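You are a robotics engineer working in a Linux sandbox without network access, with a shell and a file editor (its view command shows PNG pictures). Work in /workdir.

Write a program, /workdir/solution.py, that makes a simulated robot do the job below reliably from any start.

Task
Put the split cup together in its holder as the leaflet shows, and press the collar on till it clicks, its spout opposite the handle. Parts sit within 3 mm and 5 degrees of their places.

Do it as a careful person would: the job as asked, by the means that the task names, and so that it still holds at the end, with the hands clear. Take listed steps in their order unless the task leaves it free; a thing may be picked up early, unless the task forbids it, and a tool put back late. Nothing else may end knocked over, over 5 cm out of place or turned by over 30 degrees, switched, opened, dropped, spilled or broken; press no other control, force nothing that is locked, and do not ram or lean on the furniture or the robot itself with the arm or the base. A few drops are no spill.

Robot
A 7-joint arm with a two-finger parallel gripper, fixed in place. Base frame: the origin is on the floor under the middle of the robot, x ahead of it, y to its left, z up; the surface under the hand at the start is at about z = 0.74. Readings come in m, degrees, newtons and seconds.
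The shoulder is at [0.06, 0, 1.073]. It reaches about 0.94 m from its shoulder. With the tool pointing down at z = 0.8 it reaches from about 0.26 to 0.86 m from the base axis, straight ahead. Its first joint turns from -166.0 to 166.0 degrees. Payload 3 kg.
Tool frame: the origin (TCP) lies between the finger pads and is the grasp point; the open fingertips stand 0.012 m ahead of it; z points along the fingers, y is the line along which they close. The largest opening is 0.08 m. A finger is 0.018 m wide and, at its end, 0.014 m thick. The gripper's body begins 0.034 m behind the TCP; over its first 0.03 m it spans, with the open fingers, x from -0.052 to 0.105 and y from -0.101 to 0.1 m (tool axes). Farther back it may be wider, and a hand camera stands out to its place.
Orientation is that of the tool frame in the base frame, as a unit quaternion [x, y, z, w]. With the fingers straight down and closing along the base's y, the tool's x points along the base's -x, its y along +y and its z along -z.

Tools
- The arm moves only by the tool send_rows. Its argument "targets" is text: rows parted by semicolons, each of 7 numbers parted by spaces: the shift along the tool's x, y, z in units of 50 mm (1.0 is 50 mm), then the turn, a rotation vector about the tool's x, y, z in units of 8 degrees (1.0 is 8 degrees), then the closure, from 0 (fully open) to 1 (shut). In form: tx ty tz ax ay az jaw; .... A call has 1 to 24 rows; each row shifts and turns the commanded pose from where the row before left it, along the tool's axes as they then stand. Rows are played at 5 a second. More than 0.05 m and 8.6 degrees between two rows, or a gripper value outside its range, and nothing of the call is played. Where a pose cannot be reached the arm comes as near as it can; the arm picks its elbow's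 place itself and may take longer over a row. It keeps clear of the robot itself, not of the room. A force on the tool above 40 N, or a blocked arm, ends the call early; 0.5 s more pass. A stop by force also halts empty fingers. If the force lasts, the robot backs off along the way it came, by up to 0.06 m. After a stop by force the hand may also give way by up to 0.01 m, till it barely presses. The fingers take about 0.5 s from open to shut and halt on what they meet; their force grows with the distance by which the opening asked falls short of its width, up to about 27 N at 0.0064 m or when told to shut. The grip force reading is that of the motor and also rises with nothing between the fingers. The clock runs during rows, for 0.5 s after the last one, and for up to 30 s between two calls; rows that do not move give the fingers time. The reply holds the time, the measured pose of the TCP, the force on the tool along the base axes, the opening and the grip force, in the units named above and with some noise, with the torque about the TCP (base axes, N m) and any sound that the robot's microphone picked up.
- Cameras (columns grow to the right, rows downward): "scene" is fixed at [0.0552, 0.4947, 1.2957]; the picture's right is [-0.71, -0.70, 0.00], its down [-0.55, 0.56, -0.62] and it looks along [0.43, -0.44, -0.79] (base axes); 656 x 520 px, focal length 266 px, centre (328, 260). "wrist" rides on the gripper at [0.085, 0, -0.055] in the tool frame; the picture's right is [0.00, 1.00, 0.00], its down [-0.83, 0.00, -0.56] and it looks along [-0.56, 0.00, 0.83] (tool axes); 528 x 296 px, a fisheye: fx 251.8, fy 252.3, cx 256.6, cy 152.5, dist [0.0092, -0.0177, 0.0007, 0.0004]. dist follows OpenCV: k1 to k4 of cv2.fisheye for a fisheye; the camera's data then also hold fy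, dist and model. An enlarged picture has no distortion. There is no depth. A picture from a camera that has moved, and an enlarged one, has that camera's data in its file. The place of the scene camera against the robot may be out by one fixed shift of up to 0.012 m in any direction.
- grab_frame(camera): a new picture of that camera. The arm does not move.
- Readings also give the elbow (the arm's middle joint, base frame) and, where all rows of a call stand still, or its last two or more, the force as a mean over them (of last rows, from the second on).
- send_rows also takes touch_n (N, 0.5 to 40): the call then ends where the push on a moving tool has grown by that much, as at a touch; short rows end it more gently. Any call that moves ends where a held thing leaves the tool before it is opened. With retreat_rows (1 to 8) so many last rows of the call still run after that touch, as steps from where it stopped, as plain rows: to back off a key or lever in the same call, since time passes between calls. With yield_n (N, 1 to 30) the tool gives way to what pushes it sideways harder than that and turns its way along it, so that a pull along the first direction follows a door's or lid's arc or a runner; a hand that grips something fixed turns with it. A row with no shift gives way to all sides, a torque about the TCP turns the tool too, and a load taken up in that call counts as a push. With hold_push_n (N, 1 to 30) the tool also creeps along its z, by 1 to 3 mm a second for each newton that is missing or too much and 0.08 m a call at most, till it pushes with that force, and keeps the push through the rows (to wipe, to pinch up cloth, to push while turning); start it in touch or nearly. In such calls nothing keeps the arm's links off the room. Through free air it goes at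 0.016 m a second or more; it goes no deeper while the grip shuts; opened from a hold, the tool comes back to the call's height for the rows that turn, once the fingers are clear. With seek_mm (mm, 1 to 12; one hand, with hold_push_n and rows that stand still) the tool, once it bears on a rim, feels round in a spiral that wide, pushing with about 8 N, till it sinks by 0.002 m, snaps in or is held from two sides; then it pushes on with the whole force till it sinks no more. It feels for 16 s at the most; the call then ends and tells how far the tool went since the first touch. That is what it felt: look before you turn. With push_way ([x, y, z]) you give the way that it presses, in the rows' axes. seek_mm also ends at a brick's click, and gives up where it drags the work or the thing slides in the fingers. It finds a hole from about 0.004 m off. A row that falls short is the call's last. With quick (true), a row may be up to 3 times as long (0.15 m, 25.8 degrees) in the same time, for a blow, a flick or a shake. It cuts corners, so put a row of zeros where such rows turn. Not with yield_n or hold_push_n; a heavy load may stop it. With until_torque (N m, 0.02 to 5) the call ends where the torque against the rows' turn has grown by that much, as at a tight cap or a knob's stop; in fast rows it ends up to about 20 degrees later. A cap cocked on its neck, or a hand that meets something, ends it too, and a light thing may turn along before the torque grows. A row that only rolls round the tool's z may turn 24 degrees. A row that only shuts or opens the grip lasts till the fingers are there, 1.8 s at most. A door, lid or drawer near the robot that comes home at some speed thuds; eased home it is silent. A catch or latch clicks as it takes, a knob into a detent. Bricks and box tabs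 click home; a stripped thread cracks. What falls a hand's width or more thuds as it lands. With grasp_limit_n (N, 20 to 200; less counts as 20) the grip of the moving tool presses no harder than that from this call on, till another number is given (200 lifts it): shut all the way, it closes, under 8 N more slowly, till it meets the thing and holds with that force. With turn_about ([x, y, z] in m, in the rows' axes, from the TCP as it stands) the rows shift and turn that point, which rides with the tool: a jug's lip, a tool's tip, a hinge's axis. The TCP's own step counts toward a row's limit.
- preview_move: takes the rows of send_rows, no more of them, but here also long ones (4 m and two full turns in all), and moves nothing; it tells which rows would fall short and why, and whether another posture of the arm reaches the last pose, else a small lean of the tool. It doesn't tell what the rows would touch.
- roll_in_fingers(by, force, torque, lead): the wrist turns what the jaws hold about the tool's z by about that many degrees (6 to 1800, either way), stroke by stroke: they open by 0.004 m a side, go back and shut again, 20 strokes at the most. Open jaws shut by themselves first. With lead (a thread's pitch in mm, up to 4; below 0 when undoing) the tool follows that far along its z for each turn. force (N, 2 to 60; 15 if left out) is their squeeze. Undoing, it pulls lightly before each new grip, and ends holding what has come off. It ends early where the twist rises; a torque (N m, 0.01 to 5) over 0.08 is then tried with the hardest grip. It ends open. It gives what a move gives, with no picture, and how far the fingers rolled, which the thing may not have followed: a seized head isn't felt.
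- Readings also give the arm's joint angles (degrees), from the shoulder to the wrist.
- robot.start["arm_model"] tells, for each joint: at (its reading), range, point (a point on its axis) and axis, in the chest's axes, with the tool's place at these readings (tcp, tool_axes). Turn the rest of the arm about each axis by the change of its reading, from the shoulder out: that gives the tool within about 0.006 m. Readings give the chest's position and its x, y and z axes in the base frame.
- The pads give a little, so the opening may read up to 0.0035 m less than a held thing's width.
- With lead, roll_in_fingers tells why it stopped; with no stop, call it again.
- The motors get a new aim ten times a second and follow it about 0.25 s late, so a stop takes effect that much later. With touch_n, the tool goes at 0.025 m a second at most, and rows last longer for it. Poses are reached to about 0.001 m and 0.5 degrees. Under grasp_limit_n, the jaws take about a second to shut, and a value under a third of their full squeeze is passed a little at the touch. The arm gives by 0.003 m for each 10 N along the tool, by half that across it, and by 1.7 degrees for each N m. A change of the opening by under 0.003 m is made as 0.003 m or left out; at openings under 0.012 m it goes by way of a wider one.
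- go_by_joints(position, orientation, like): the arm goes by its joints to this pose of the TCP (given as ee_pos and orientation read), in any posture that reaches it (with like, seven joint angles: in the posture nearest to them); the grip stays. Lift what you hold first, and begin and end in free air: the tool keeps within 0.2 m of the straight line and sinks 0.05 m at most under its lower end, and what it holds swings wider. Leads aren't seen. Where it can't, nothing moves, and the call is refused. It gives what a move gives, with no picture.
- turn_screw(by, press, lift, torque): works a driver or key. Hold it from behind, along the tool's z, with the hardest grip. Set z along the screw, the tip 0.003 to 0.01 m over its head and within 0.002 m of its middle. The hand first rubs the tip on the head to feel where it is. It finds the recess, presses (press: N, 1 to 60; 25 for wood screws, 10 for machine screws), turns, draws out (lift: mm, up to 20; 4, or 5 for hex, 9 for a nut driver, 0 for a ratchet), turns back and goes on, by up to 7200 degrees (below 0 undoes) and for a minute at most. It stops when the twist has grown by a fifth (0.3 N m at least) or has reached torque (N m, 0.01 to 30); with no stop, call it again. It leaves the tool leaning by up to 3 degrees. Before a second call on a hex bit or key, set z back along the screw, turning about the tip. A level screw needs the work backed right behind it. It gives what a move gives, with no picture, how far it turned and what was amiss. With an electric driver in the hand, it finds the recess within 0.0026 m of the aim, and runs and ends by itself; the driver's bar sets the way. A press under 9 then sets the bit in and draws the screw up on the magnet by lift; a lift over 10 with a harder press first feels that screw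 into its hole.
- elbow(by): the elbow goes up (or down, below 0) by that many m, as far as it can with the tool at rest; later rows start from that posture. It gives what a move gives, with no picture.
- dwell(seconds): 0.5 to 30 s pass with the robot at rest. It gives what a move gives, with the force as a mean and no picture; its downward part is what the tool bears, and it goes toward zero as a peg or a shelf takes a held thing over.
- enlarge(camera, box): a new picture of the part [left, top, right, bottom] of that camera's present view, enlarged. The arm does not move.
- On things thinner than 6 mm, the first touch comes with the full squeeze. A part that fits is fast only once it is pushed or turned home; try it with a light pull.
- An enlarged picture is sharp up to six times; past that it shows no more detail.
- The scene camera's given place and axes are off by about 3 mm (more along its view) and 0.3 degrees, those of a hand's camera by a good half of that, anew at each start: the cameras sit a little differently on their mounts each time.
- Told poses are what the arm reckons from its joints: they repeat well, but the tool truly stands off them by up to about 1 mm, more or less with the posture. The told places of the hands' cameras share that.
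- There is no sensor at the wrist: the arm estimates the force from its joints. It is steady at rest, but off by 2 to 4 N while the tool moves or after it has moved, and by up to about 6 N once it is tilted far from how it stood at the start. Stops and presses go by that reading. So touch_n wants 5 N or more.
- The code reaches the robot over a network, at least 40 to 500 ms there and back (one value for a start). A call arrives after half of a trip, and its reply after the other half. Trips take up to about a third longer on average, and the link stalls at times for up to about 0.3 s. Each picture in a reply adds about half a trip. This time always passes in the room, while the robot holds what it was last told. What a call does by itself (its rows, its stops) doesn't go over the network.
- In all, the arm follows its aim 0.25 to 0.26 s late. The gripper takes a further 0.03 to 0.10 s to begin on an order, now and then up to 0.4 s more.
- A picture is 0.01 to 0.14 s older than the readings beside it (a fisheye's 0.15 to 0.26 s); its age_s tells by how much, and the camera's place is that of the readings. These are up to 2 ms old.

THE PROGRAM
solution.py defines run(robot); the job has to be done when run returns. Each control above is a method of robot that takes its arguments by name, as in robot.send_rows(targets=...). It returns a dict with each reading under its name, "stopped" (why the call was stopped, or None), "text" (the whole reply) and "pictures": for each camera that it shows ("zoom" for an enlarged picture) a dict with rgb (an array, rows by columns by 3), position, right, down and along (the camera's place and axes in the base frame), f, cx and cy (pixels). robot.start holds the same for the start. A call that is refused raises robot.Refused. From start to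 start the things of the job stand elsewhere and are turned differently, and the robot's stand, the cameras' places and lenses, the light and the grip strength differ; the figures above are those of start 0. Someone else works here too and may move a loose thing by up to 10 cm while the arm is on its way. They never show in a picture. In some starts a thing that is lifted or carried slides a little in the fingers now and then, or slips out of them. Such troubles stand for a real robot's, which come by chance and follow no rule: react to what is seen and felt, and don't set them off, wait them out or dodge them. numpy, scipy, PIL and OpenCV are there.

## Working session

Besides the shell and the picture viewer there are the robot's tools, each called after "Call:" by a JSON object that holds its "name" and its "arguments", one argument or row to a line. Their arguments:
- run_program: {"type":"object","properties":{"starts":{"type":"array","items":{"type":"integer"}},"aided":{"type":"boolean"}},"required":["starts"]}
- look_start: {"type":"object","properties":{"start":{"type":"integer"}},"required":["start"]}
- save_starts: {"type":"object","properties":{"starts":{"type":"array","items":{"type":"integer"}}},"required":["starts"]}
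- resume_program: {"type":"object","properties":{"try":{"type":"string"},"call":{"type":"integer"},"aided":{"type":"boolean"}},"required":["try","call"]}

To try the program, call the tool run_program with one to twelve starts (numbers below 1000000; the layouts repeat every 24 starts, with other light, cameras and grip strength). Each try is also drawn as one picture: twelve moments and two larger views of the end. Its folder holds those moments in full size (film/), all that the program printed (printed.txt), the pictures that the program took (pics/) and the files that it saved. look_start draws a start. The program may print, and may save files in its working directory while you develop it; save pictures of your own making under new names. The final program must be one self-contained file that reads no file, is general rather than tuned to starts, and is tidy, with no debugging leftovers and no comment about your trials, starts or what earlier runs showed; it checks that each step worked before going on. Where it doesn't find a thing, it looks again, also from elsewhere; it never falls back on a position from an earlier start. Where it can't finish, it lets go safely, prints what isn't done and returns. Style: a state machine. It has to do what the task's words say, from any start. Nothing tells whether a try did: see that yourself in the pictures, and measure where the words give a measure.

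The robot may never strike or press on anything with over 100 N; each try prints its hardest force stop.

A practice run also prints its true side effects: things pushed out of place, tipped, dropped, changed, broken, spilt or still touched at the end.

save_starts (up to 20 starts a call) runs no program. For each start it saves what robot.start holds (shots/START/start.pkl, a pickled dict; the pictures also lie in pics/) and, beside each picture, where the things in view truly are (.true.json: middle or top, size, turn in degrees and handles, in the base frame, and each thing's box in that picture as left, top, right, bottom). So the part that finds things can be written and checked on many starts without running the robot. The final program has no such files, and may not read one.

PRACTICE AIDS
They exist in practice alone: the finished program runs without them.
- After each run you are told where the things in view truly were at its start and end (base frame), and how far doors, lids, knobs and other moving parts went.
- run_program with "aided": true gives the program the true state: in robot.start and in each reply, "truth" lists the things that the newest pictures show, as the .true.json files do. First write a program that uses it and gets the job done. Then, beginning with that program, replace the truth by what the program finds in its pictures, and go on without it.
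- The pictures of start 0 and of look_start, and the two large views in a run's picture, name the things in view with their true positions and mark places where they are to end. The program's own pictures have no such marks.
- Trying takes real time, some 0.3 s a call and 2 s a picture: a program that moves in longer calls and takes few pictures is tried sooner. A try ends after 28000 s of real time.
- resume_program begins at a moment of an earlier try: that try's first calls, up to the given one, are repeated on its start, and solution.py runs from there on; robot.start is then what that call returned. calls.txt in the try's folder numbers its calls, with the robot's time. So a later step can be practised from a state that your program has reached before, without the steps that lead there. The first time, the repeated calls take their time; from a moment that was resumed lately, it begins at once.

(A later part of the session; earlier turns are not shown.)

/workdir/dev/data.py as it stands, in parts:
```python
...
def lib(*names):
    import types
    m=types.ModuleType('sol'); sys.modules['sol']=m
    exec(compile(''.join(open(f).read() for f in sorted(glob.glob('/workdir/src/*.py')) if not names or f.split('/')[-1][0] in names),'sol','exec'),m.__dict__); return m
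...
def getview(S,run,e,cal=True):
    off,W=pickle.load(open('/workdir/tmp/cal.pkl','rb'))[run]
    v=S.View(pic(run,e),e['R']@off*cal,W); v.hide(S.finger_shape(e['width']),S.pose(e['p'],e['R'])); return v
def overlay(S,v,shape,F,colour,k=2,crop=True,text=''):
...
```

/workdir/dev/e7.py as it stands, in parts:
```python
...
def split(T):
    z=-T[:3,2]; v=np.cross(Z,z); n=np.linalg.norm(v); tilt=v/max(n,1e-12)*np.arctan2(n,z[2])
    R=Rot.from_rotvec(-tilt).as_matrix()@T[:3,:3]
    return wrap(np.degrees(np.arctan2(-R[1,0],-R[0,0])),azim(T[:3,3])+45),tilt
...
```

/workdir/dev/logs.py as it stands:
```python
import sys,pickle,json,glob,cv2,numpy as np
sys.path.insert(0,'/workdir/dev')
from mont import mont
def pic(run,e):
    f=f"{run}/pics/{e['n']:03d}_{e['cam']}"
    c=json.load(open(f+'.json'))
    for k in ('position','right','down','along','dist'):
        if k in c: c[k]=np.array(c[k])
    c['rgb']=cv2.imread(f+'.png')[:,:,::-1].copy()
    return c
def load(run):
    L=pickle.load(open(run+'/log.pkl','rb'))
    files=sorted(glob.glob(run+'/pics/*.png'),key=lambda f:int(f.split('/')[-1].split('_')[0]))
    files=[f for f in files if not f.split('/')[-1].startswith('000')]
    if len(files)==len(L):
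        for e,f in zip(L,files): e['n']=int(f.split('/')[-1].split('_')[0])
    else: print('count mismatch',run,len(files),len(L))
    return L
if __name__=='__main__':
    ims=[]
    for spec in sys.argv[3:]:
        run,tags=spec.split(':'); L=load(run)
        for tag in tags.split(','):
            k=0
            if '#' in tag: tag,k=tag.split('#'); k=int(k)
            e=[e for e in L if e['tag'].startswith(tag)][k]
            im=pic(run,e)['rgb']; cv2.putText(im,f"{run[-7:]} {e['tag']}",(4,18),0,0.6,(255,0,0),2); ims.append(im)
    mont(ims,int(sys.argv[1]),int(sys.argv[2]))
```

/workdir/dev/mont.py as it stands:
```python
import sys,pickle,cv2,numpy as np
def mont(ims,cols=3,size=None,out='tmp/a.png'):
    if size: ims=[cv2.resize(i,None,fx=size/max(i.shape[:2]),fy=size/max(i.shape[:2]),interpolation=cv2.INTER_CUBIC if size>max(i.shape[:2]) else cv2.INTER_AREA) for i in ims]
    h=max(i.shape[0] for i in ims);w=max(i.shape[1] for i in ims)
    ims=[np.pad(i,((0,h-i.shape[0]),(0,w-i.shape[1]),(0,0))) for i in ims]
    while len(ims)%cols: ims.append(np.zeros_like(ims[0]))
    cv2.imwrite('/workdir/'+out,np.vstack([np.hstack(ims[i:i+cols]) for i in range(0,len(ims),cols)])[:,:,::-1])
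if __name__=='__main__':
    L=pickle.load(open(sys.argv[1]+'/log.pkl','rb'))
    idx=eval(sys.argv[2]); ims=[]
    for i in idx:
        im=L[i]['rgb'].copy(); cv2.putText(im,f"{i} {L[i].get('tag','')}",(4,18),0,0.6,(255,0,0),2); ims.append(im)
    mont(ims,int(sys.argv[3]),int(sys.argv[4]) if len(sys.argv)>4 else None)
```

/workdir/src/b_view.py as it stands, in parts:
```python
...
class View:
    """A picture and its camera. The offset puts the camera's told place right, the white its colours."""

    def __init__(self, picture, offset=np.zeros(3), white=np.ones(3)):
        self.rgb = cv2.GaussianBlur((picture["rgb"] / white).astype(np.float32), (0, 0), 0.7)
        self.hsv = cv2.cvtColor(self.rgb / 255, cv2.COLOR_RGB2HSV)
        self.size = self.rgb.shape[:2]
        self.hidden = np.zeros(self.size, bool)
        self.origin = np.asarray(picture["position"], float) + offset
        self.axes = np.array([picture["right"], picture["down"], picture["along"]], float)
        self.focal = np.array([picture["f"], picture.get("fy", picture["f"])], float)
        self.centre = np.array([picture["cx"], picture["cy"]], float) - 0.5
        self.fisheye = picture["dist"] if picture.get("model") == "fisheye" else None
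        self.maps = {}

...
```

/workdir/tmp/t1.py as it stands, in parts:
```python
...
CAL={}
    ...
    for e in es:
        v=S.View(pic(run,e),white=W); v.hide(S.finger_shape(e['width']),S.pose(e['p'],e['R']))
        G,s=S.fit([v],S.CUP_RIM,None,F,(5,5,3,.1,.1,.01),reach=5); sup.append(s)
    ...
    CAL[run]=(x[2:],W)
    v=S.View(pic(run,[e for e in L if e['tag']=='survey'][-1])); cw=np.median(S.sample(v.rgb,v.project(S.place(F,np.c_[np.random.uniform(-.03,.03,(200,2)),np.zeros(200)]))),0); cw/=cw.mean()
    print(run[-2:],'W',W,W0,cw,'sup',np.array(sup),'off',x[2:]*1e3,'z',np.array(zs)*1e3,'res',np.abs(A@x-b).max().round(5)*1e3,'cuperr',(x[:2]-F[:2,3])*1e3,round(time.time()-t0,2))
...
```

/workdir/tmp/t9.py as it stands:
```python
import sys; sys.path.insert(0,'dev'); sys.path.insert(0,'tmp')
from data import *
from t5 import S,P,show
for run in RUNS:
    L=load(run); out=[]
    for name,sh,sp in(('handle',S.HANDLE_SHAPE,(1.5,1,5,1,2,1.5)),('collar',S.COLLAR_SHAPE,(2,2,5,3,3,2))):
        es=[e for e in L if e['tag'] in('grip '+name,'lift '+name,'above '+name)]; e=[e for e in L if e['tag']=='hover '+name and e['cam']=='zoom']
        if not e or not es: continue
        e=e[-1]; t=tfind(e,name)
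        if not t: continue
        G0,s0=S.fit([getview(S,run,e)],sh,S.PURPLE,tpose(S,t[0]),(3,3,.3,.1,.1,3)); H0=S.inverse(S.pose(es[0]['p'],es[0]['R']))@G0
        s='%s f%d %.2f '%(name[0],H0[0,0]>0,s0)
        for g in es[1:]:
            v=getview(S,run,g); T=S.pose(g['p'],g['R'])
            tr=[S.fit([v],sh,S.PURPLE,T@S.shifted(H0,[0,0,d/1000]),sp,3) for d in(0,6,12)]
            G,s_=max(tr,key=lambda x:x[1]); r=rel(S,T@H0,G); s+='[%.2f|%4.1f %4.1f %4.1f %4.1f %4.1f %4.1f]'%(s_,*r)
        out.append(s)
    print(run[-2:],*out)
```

```bash
cd /workdir && cat > tmp/t10.py <<'E'
import sys; sys.path.insert(0,'dev')
from data import *
S=lib()
run='/workdir/runs/015_start18'; L=load(run)
for e in L:
    if e['cam']=='scene' or not any(k in e['tag'] for k in('handle','cup','long')): continue
    P=pic(run,e); A=np.array([P['right'],P['down'],P['along']]).T
    print(e['tag'],1000*e['R'].T@(P['position']-e['p']),1000*(e['R'].T@A)[:,0],1000*(e['R'].T@A)[0,2],P['f'],P['cx'],P['cy'])
ims=[pic(run,e)['rgb'] for e in L if e['tag'] in('grip handle','lift handle','above handle')]
for im in ims: im[::20,::20]=(0,255,0)
mont(ims,3,600)
E
python3 tmp/t10.py
```

```text
cup [ 85.6   -0.22 -54.53] [ -0.78 999.99  -0.25] -562.0756345542976 507.9 195.8 345.3
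cup [ 85.26   0.51 -54.63] [ -0.21 999.99  -1.66] -561.6046014373245 556.1 274.3 301.2
cup [ 84.57   0.17 -54.58] [ -0.08 999.99  -0.62] -561.9111285162978 484.0 341.2 363.3
hover long divider [ 84.59   0.09 -54.47] [ -1.2  999.98   0.57] -562.9049292202471 567.3 267.1 339.4
grip long divider [ 84.3   -0.15 -54.69] [  0.67 999.99  -1.  ] -562.8077215177226 528.6 266.6 179.2
lift long divider [ 84.47  -0.29 -54.49] [  0.67 999.99  -0.7 ] -562.8585024632513 528.6 266.6 179.2
above long divider [ 84.61   0.4  -54.21] [   1.06 1000.     -0.27] -563.316867072476 528.6 266.6 179.2
abovecup long divider [ 84.47   0.4  -54.11] [  1.35 999.99  -0.27] -563.3871360460583 558.6 268.5 335.7
done long divider [ 84.39   0.57 -54.37] [  0.63 999.99  -0.05] -561.517167000178 571.2 262.6 339.5
abovecup medium divider [ 84.68   0.21 -54.46] [  0.49 999.99  -1.64] -563.1690226354517 557.7 192.6 338.3
abovecup medium divider [ 84.54  -0.22 -54.82] [   1.48 1000.      0.44] -562.5451988336558 557.0 338.5 337.1
abovecup short divider [ 84.11   0.27 -54.63] [   0.13 1000.06    0.22] -564.4247019870862 557.0 122.5 339.8
abovecup short divider [ 84.37   0.26 -54.49] [   1.61 1000.      0.21] -562.3895246783542 553.4 411.1 341.2
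look handle [ 85.55   0.33 -54.5 ] [   1.32 1000.02    0.01] -562.0459330918501 251.8 256.6 152.5
look handle [ 85.55   0.33 -54.5 ] [   1.77 1000.02    0.11] -561.8212950919161 1585.0 267.9 341.8
hover handle [ 85.88  -0.42 -54.65] [  0.02 999.96   0.51] -563.3430062682665 904.1 268.0 299.6
hover handle [ 85.88  -0.42 -54.75] [  0.02 999.96   0.41] -563.3430062682665 251.8 256.6 152.5
grip handle [ 85.78  -0.28 -54.56] [   0.29 1000.01   -0.8 ] -561.2369377782798 617.8 267.3 87.7
lift handle [ 85.67  -0.08 -54.36] [  -0.21 1000.     -0.7 ] -560.5799686436685 617.8 267.3 87.7
highcup handle [ 84.67   0.14 -54.57] [  0.07 999.99   0.35] -562.7201735991027 737.2 264.2 108.8
above handle [ 84.74   0.21 -54.57] [ -0.21 999.99   0.25] -562.7201735991027 617.8 267.3 87.7
done handle [ 84.67   0.42 -54.47] [ -0.07 999.99  -0.05] -562.8615253291965 416.8 265.4 179.9
highcup collar [ 84.54  -0.36 -54.34] [  5.4  999.91  -1.15] -562.4452819241626 530.6 497.4 340.8
```

```bash
cd /workdir && python3 - <<'E'
s=open('src/b_view.py').read()
s=s.replace('''"""A picture and its camera. The offset puts the camera's told place right, the white its colours."""

    def __init__(self, picture, offset=np.zeros(3), white=np.ones(3)):''','''"""A picture and its camera, with the colour cast (white) taken out."""

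    def __init__(self, picture, white, origin=None):''')
s=s.replace('np.asarray(picture["position"], float) + offset','np.asarray(picture["position"] if origin is None else origin, float)')
open('src/b_view.py','w').write(s)
s=open('dev/data.py').read().replace("S.View(pic(run,e),e['R']@off*cal,W)","S.View(pic(run,e),W,e['p']+e['R']@(off+[.085,0,-.055]))"); open('dev/data.py','w').write(s)
s=open('tmp/t1.py').read().replace("S.View(pic(run,e),white=W)","S.View(pic(run,e),W,e['p']+e['R']@[.085,0,-.055])")
s=s[:s.index("    v=S.View(pic(run,[e for")]+"    E.append(np.r_[(x[:2]-F[:2,3])*1e3,np.abs(A@x-b).max()*1e3,x[2:]*1e3])\npickle.dump(CAL,open('tmp/cal.pkl','wb')); print(np.mean(E,0),np.std(E,0))\n"
open('tmp/t1.py','w').write(s.replace("CAL={}","CAL={};E=[]"))
E
python3 tmp/t1.py; python3 tmp/t9.py;  python3 tmp/t7.py | sort
```

```text
[ 0.31  0.04  0.22  0.49 -0.26  0.09] [0.6  0.42 0.1  1.47 0.95 2.08]
t1 h f1 0.98 [1.00| 0.4  1.2  0.2  0.7 -0.2 -0.3][0.99| 1.1  0.6  0.5 -0.1 -1.1  0.7] c f0 0.96 [0.88| 2.9  3.2 -7.6  1.2 -1.4 -0.3]
t2 h f0 0.99 [0.87|-0.2 -0.1 -0.0 -0.0  0.2  0.0][0.85|-0.1 -0.2  0.0 -0.1  0.1 -0.0] c f0 0.93 [0.91| 0.5 -0.4  1.2 -0.3 -0.3  0.2][0.91| 0.5 -0.2  0.6  0.5 -0.4  0.2]
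t3 h f1 0.99 [1.00| 0.5  1.2  1.1 -0.1 -0.7  0.5][0.96|-0.6  1.4  0.3  0.0  1.9  0.3] c f1 0.90 [0.23| 0.1  1.8 -15.7  0.4 -0.8 -0.3][0.00|-0.0  0.0  0.0  0.0  0.0 -0.0]
t4 h f1 0.92 [0.97| 0.1 -1.5  0.1  0.3 -0.4  0.0][0.94|-0.2 -1.4 -0.0  0.4 -0.1 -0.1] c f0 0.94 [0.88|-0.7  1.7  0.9  0.0 -0.5  1.5][0.88|-0.7  1.5  0.7  0.1 -0.5  1.5]
t5 h f1 0.94 [0.97| 0.9 -0.6  0.7  0.1 -0.5 -0.2][0.99| 0.4 -0.7  0.2  0.1  0.5 -0.3] c f1 0.99 [0.05| 2.0 -0.7 -11.8 -1.2  0.9  0.2][0.03|-0.5  0.1 -6.7 -0.8 -3.3  0.9]
t6 h f1 0.99 [0.86| 0.9  0.1  0.4 -0.0  0.1  0.0][0.99| 0.2  0.2  0.1 -0.0  0.9 -0.0] c f0 0.98 [0.85| 0.9  1.5  0.2 -0.4 -0.2 -0.8][0.90| 1.2  1.4  0.2 -0.3 -0.1 -0.7]
t7 h f1 0.99 [0.98| 0.6 -0.6  0.3  0.1 -0.0 -0.2][0.96|-0.1 -0.9 -0.3 -0.3  0.9  0.2] c f1 0.93 [0.98|-1.0  1.7  0.2  0.1 -0.0  0.2][0.95|-1.1  1.8  0.3  0.1  0.2  0.4]
t8 h f1 0.91 [0.97|-0.2  0.1  0.0 -0.1 -0.1  0.1][1.00|-0.3  0.1 -0.1 -0.0  0.1  0.1] c f1 0.97 [0.88|-0.9 -0.1  0.4  0.0  0.1  0.3][0.89|-1.0 -0.3  0.5 -0.1 -0.0  0.4]
t9 h f0 0.99 [1.00|-0.2  0.3 -0.0  0.1  0.2 -0.1][1.00|-0.0  0.5  0.2  0.2  0.1 -0.0] c f0 0.94 [0.95| 1.2  1.0  0.3  0.1 -0.1 -0.5][0.91| 1.0  1.3  0.2 -0.1  0.0 -0.6]
10 h f1 0.70 [0.46| 1.7  1.6 -5.7 -0.3 -1.4 -4.3][0.99|-0.2  0.3 -0.3 -0.1  0.7  0.1] c f0 0.96 [0.98| 0.2  1.1  0.2  0.1  0.0 -1.4][0.93| 0.4  1.5 -0.2  0.1 -0.4  1.0]
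11 h f1 1.00 [1.00| 0.5 -0.2  0.3  0.1 -0.2  0.4][0.99| 0.2 -0.1 -0.2  0.1  0.1  0.4] c f0 0.98 [0.92| 0.4  0.4  0.3  0.2 -0.1  0.1][0.89| 0.3  0.3  0.2  0.2  0.0  0.1]
12 h f1 0.99 [1.00| 0.4  1.8  0.4  0.6 -0.3 -0.3][0.98|-0.3  1.7  0.1  0.6  0.8  0.2] c f1 0.94 [0.89|-0.0  0.0  0.2 -0.1  0.3 -0.2][0.93| 0.1  0.2  0.1 -0.1  0.1 -0.2]
13 h f1 0.98 [0.00| 0.0 -0.0 -0.0 -0.0  0.0  0.0][0.00| 0.0  0.0  0.0 -0.0 -0.0 -0.0] c f1 0.97 [0.91|-1.6 -0.2  0.7 -0.3  0.1  1.0][0.88|-1.4 -0.5  0.8 -0.5  0.0  0.8]
14 h f1 0.97 [0.99| 0.8  0.7  0.5 -0.1 -1.0 -0.1][1.00|-0.2  0.3 -0.2 -0.2  0.3  0.2] c f1 0.94 [0.98| 0.2  0.9  0.2 -0.2 -0.1 -0.5][0.94| 0.2  1.2  0.8  0.1  0.1 -0.7]
15 h f1 0.95 [0.96| 0.5 -1.7  0.6 -2.0 -0.5 -0.2][0.96|-0.2 -2.0  0.3 -2.3  0.6 -0.1] c f0 0.93 
16 h f0 0.99 [1.00|-0.2 -0.1  0.1  0.0  0.6  0.1][0.99|-0.1  0.1 -0.1  0.1  0.4  0.1] c f0 0.98 [0.82| 0.0 -0.4  2.3 -1.7 -2.1 -0.5][0.85| 0.2 -1.4  2.0 -2.2 -2.1 -1.2]
17 h f0 0.93 [0.89| 0.2 -0.5  0.0 -0.1  0.2 -0.0][0.71| 0.3 -0.6  0.4 -0.2  0.1 -0.0] c f1 0.96 [0.86| 1.1 -0.8  0.3 -0.2 -0.0 -0.3][0.92| 1.2 -1.8  0.1 -0.3 -0.1  0.2]
18 h f1 0.97 [0.99| 0.6 -0.1  0.4  0.0 -1.2 -0.1][0.98|-0.5  0.0 -0.0  0.0  0.5 -0.1] c f1 0.96 [0.93| 0.1 -1.5  0.2 -0.4 -0.1  0.2][0.91|-0.1 -1.8  0.1 -0.5 -0.1  0.4]
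19 h f1 0.99 [1.00| 0.8  0.1  0.3  0.1 -0.4 -0.0][0.99|-0.2 -0.1 -0.3  0.0  0.9 -0.1] c f0 0.96 [0.90|-0.3 -0.1 -0.1  0.3 -0.4 -0.9][0.86|-0.1 -0.1 -0.1  0.2 -0.3 -1.1]
20 h f1 0.99 [1.00| 0.5 -0.1  0.7 -0.1 -0.8  0.2][1.00|-0.7 -0.5  0.2 -0.2  0.9  0.3] c f0 0.99 [0.86| 0.1  0.8  0.5  0.0 -0.0 -0.2][0.94| 0.1  0.8  0.2 -0.1  0.2 -0.4]
21 h f1 0.93 [0.97|-0.9 -0.2 -0.6 -0.5  1.3 -0.1][0.97|-0.7 -0.1 -0.3 -0.5  0.7 -0.1] c f1 0.98 [0.92| 0.6 -0.3  0.5 -0.4 -0.3  0.4][0.88| 0.9 -0.4  0.3 -0.5 -0.1  0.5]
22 h f1 1.00 [0.92| 0.5 -0.2 -0.8 -0.0 -2.7 -0.0][0.96|-0.5 -0.3 -0.6 -0.3  1.1  0.1] c f0 0.96 [0.88|-0.3 -1.3 -4.7  0.0 -1.6 -1.3][0.91|-0.4 -1.3 -5.1 -0.1 -1.3 -1.0]
23 h f1 0.98 [0.99| 0.7 -0.2  0.7  0.1 -0.6  0.1][1.00|-0.0 -0.1 -0.2 -0.0  0.7  0.1] c f0 0.97 [0.96| 1.1  0.6  0.4  0.1 -0.2  0.5][0.89| 1.1  0.8  0.1  0.2 -0.3  0.6]
long abov [ 0.    0.03 -0.16  0.09 -0.    0.03] [0.02 0.4  0.37 0.6  0.   0.39]
long grip-hover [-0.53  0.04  0.   -0.06  0.   -0.07] [0.48 1.52 0.   1.74 0.   0.4 ]
long grip-truth [-0.04  0.2  -0.   -0.04 -0.   -0.04] [0.51 1.33 0.   1.74 0.01 0.3 ]
long hover [ 0.43 -0.1  -0.    0.02 -0.    0.03] [0.72 0.61 0.   0.15 0.   0.39]
long lift [-0.   -0.02 -0.14 -0.02  0.    0.01] [0.02 0.49 0.33 0.55 0.   0.27]
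medium abov [ 0.   -0.02 -0.08 -0.01  0.    0.01] [0.02 0.23 0.7  0.13 0.   0.21]
medium grip-hover [-1.06  0.16  0.   -0.04  0.   -0.04] [0.64 0.86 0.   0.41 0.   0.43]
medium grip-truth [-0.13  0.01  0.   -0.09  0.   -0.12] [0.52 0.79 0.01 0.24 0.   0.37]
medium hover [ 0.9  -0.11 -0.   -0.04 -0.   -0.03] [0.71 0.71 0.   0.4  0.   0.3 ]
medium lift [-0.    0.05 -0.15  0.04 -0.    0.03] [0.02 0.39 0.6  0.23 0.   0.35]
short abov [ 0.    0.03 -0.13  0.02  0.    0.03] [0.01 0.24 0.31 0.29 0.   0.31]
short grip-hover [-0.9   0.15  0.   -0.07  0.   -0.02] [0.55 1.3  0.   1.12 0.   0.88]
short grip-truth [-0.11  0.13 -0.   -0.13  0.   -0.09] [0.56 1.4  0.04 0.62 0.01 0.93]
short hover [ 0.67 -0.05 -0.   -0.05  0.   -0.06] [0.82 0.85 0.   0.71 0.   0.19]
short lift [-0.   -0.   -0.11  0.05 -0.    0.01] [0.01 0.37 0.17 0.42 0.   0.51]
```

```bash
cd /workdir && cat runs/014_start9/out.txt runs/014_start10/out.txt runs/012_start1/out.txt 2>/dev/null| grep settle | cut -c1-120 | head -22; python3 - <<'E'
import glob,re,numpy as np
R=[]
for f in glob.glob('runs/01[45]_*/out.txt'):
    for l in open(f):
        if 'settle' in l: R.append([float(x) for x in re.findall(r'-?\d+\.\d*',l.split('rot')[1])])
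R=np.array(R); print(R.mean(0),R.std(0),abs(R).max(0))
E
grep -h -m3 -i "text\|heard" -r runs/014_start9/calls.txt | head -5; head -c 600 runs/014_start9/calls.txt
```

```text
    settle [[0.87, -0.54], [-0.53, 0.26], [0.47, -0.34]] rot [-0.11  0.04 -0.18]
    settle [[0.09, 0.05]] rot [ 0.    0.   -0.03]
    settle [[-0.48, -0.36], [0.62, -0.56], [-0.28, 0.54]] rot [0.09 0.21 0.08]
    settle [[0.06, 0.3], [0.1, 0.48], [-0.3, -0.52]] rot [0.   0.   0.08]
    settle [[0.52, 0.19], [-0.39, 0.55], [0.32, -0.51]] rot [ 0.17 -0.19 -0.03]
    settle [[-0.14, -0.47], [-0.04, -0.47], [0.26, 0.53]] rot [ 0.11 -0.04 -0.03]
    settle [[-0.37, -0.7], [-0.06, 0.48], [-0.03, -0.46]] rot [ 0.08  0.08 -0.11]
    settle [[-0.4, 0.6], [0.4, -0.0], [0.1, -0.6]] rot [-0.11  0.   -0.23]
    settle [[-0.28, -0.2], [-0.38, -0.2], [-0.38, -0.2]] rot [-0.   -0.23  0.11]
    settle [[0.76, 0.5], [0.46, -0.5], [-0.44, 0.1]] rot [ 0.    0.11 -0.23]
    settle [[-0.74, -0.1], [0.26, -0.5], [-0.04, 1.0]] rot [ 0.    0.11 -0.23]
    settle [[-0.34, -0.6], [0.16, 0.2], [0.06, 0.2]] rot [ 0.    0.11 -0.11]
    settle [[0.06, -0.06]] rot [-0.11  0.11 -0.34]
    settle [[0.56, -0.39], [-0.74, 0.41], [0.26, -0.19]] rot [-0.07 -0.09 -0.37]
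    settle [[0.24, 0.59], [-0.16, -0.01]] rot [-0.   -0.11 -0.34]
    settle [[-0.74, 0.93], [0.06, 0.23], [1.06, -0.17]] rot [ 0.13 -0.22 -0.46]
    settle [[0.67, 1.0], [-0.33, -0.6], [0.57, 0.4]] rot [-0.11  0.   -0.23]
    settle [[-0.43, 0.17], [-0.33, 0.17], [0.47, -0.23]] rot [-0.26 -0.21 -0.36]
    settle [[0.04, 0.19]] rot [-0.34 -0.11 -0.34]
    settle [[0.1, 0.12]] rot [-0.54 -0.03 -0.35]
[ 0.01048544  0.01       -0.05961165] [0.12483293 0.12163131 0.16878735] [0.34 0.34 0.44]
1 2.2 s send_rows
2 2.4 s grab_frame
3 4.1 s send_rows
4 4.3 s grab_frame
5 4.6 s grab_frame
6 7.9 s send_rows
7 8.1 s enlarge
8 11.6 s send_rows
9 11.8 s enlarge
10 15.3 s send_rows
11 15.6 s enlarge
12 17.8 s send_rows
13 18.0 s enlarge
14 19.4 s send_rows
15 21.4 s send_rows
16 22.7 s send_rows
17 22.8 s enlarge
18 24.2 s send_rows
19 25.6 s send_rows
20 25.9 s enlarge
21 28.1 s send_rows
22 28.2 s enlarge
23 28.5 s enlarge
24 29.6 s send_rows
25 30.8 s send_rows
26 31.8 s send_rows
27 34.3 s send_rows
28 35.6 s send_rows
29 36.9 s send_rows
30 37.0 s enlarge
31 39.6 s send_rows
32 39.8 s e
```

```bash
cd /workdir && python3 - <<'E'
import cv2,numpy as np
a=[cv2.imread(f'shots/{s}/pics/000_scene.png') for s in (7,12)]
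cv2.imwrite('tmp/a.png',cv2.resize(np.hstack(a),None,fx=1.5,fy=1.5,interpolation=cv2.INTER_CUBIC))
E
ls shots/7/pics; python3 -c "
import json
for s in (7,12):
  print(json.load(open(f'/workdir/shots/{s}/pics/000_scene.json')))
  j=json.load(open(f'/workdir/shots/{s}/pics/000_scene.true.json')); print([(t['name'],t['centre']) for t in (j if isinstance(j,list) else j['things'])])"
```

```text
000_scene.json
000_scene.png
000_scene.true.json
000_wrist.json
000_wrist.png
000_wrist.true.json
{'position': [0.2275, 0.6446, 1.2976], 'right': [-0.5825, -0.8129, 0.0], 'down': [-0.5111, 0.3662, -0.7776], 'along': [0.6321, -0.4529, -0.6288], 'f': 269.0, 'cx': 328.0, 'cy': 260.0, 'age_s': 0.078}
[('short divider', [0.466, 0.462, 0.775]), ('medium divider', [0.372, 0.445, 0.775]), ('long divider', [0.498, 0.468, 0.775]), ('medium divider', [0.435, 0.457, 0.775]), ('short divider', [0.403, 0.451, 0.775]), ('slide-in handle', [0.419, 0.151, 0.756]), ('spout collar', [0.586, 0.122, 0.752]), ('split cup body', [0.528, 0.302, 0.777])]
{'position': [0.0534, 0.5042, 1.4544], 'right': [0.7815, -0.6239, 0.0], 'down': [-0.5581, -0.699, -0.4472], 'along': [0.279, 0.3495, -0.8944], 'f': 255.9, 'cx': 328.0, 'cy': 260.0, 'age_s': 0.042}
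[('short divider', [0.118, 0.65, 0.775]), ('medium divider', [0.121, 0.554, 0.775]), ('long divider', [0.117, 0.682, 0.775]), ('medium divider', [0.119, 0.618, 0.775]), ('short divider', [0.12, 0.586, 0.775]), ('slide-in handle', [0.286, 0.488, 0.756]), ('spout collar', [0.442, 0.605, 0.752]), ('slotted block', [0.119, 0.618, 0.751]), ('split cup body', [0.259, 0.637, 0.777]), ('pouring strainer', [-0.145, 0.477, 0.757])]
```

View /workdir/tmp/a.png

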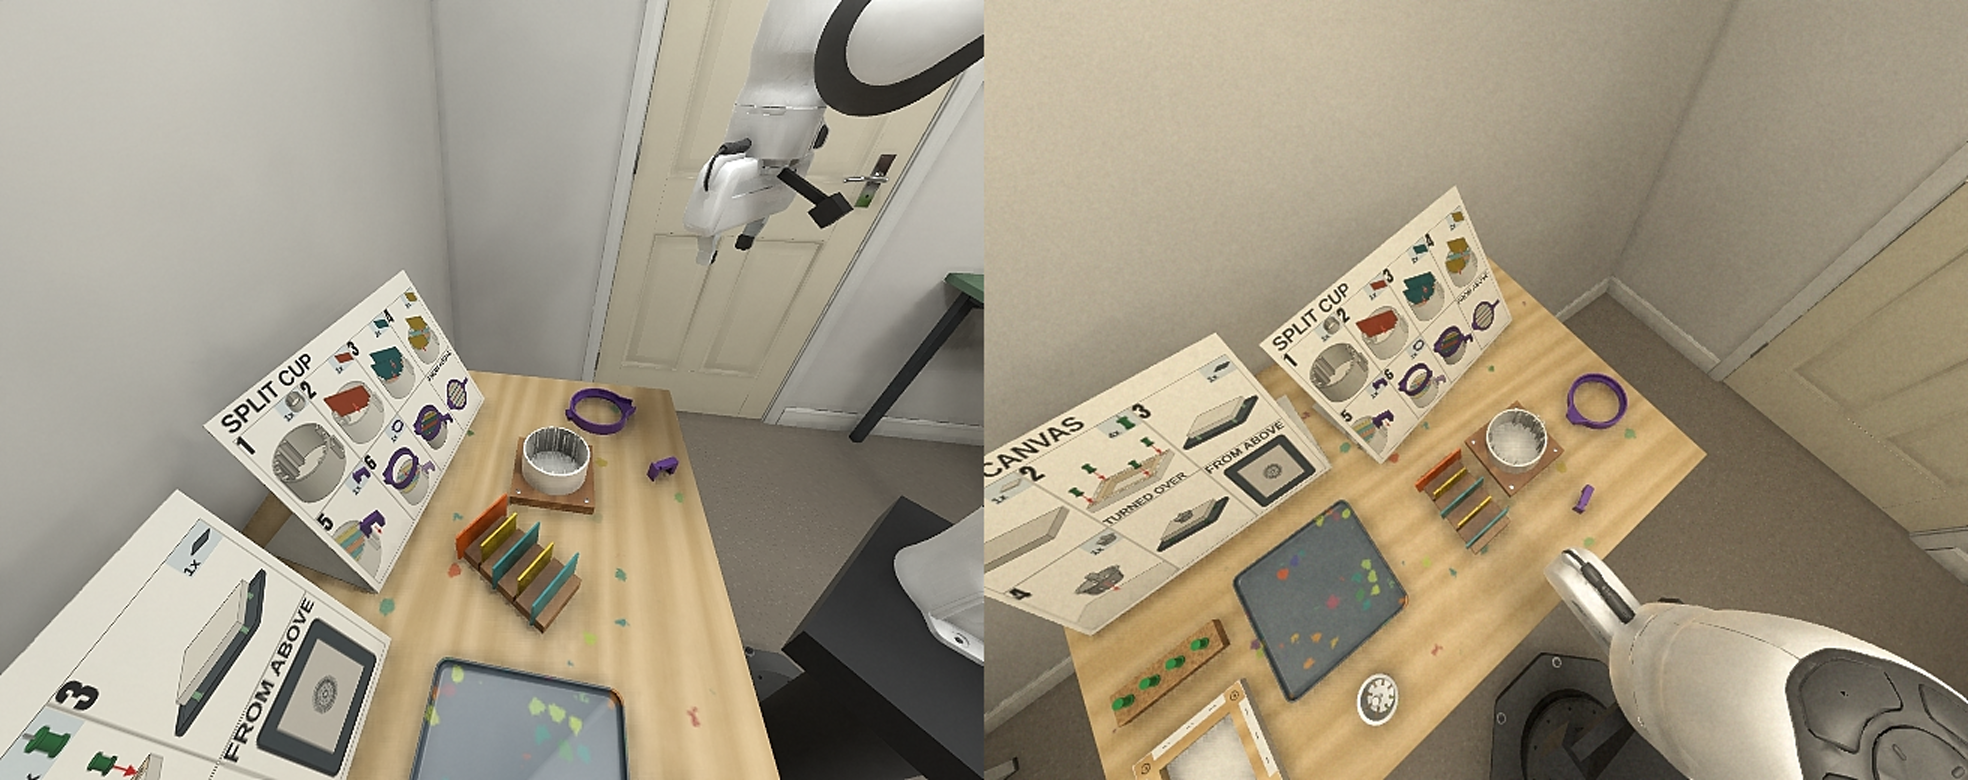

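```bash
cd /workdir && ls -la . src dev
```

```text
.:
total 56
drwxr-xr-x  9 agent agent  4096 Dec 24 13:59 .
drwxr-xr-x 22 root  root   4096 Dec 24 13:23 ..
drwxr-xr-x  2 agent agent  4096 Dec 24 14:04 dev
drwxr-xr-x  2 agent agent  4096 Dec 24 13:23 pics
drwxr-xr-x 35 agent agent  4096 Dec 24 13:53 runs
drwxr-xr-x 26 agent agent  4096 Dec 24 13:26 shots
-rw-r--r--  1 agent agent 12502 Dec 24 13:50 solution.py
drwxr-xr-x  2 agent agent  4096 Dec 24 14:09 src
drwxr-xr-x  3 agent agent  4096 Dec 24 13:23 start0
drwxr-xr-x  2 agent agent  4096 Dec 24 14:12 tmp

dev:
total 96
drwxr-xr-x 2 agent agent  4096 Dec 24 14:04 .
drwxr-xr-x 9 agent agent  4096 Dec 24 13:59 ..
-rw-r--r-- 1 agent agent  3913 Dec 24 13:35 base.py
-rw-r--r-- 1 agent agent  5916 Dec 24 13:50 base7.py
-rw-r--r-- 1 agent agent  2119 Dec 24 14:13 data.py
-rw-r--r-- 1 agent agent  4853 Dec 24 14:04 dims.py
-rw-r--r-- 1 agent agent  1373 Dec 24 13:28 e1.py
-rw-r--r-- 1 agent agent  1952 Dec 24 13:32 e2.py
-rw-r--r-- 1 agent agent   826 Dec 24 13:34 e3.py
-rw-r--r-- 1 agent agent  1409 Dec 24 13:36 e4.py
-rw-r--r-- 1 agent agent   461 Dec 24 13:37 e5.py
-rw-r--r-- 1 agent agent 11319 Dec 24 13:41 e6.py
-rw-r--r-- 1 agent agent 12502 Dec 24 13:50 e7.py
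-rw-r--r-- 1 agent agent  1159 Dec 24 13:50 e8.py
-rw-r--r-- 1 agent agent  1573 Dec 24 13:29 geo.py
-rw-r--r-- 1 agent agent  1198 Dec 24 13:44 logs.py
-rw-r--r-- 1 agent agent   894 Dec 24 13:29 mont.py

src:
total 36
drwxr-xr-x 2 agent agent  4096 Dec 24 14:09 .
drwxr-xr-x 9 agent agent  4096 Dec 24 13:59 ..
-rw-r--r-- 1 agent agent  4690 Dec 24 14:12 a_geometry.py
-rw-r--r-- 1 agent agent 10055 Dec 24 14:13 b_view.py
-rw-r--r-- 1 agent agent  5431 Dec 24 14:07 c_find.py
```

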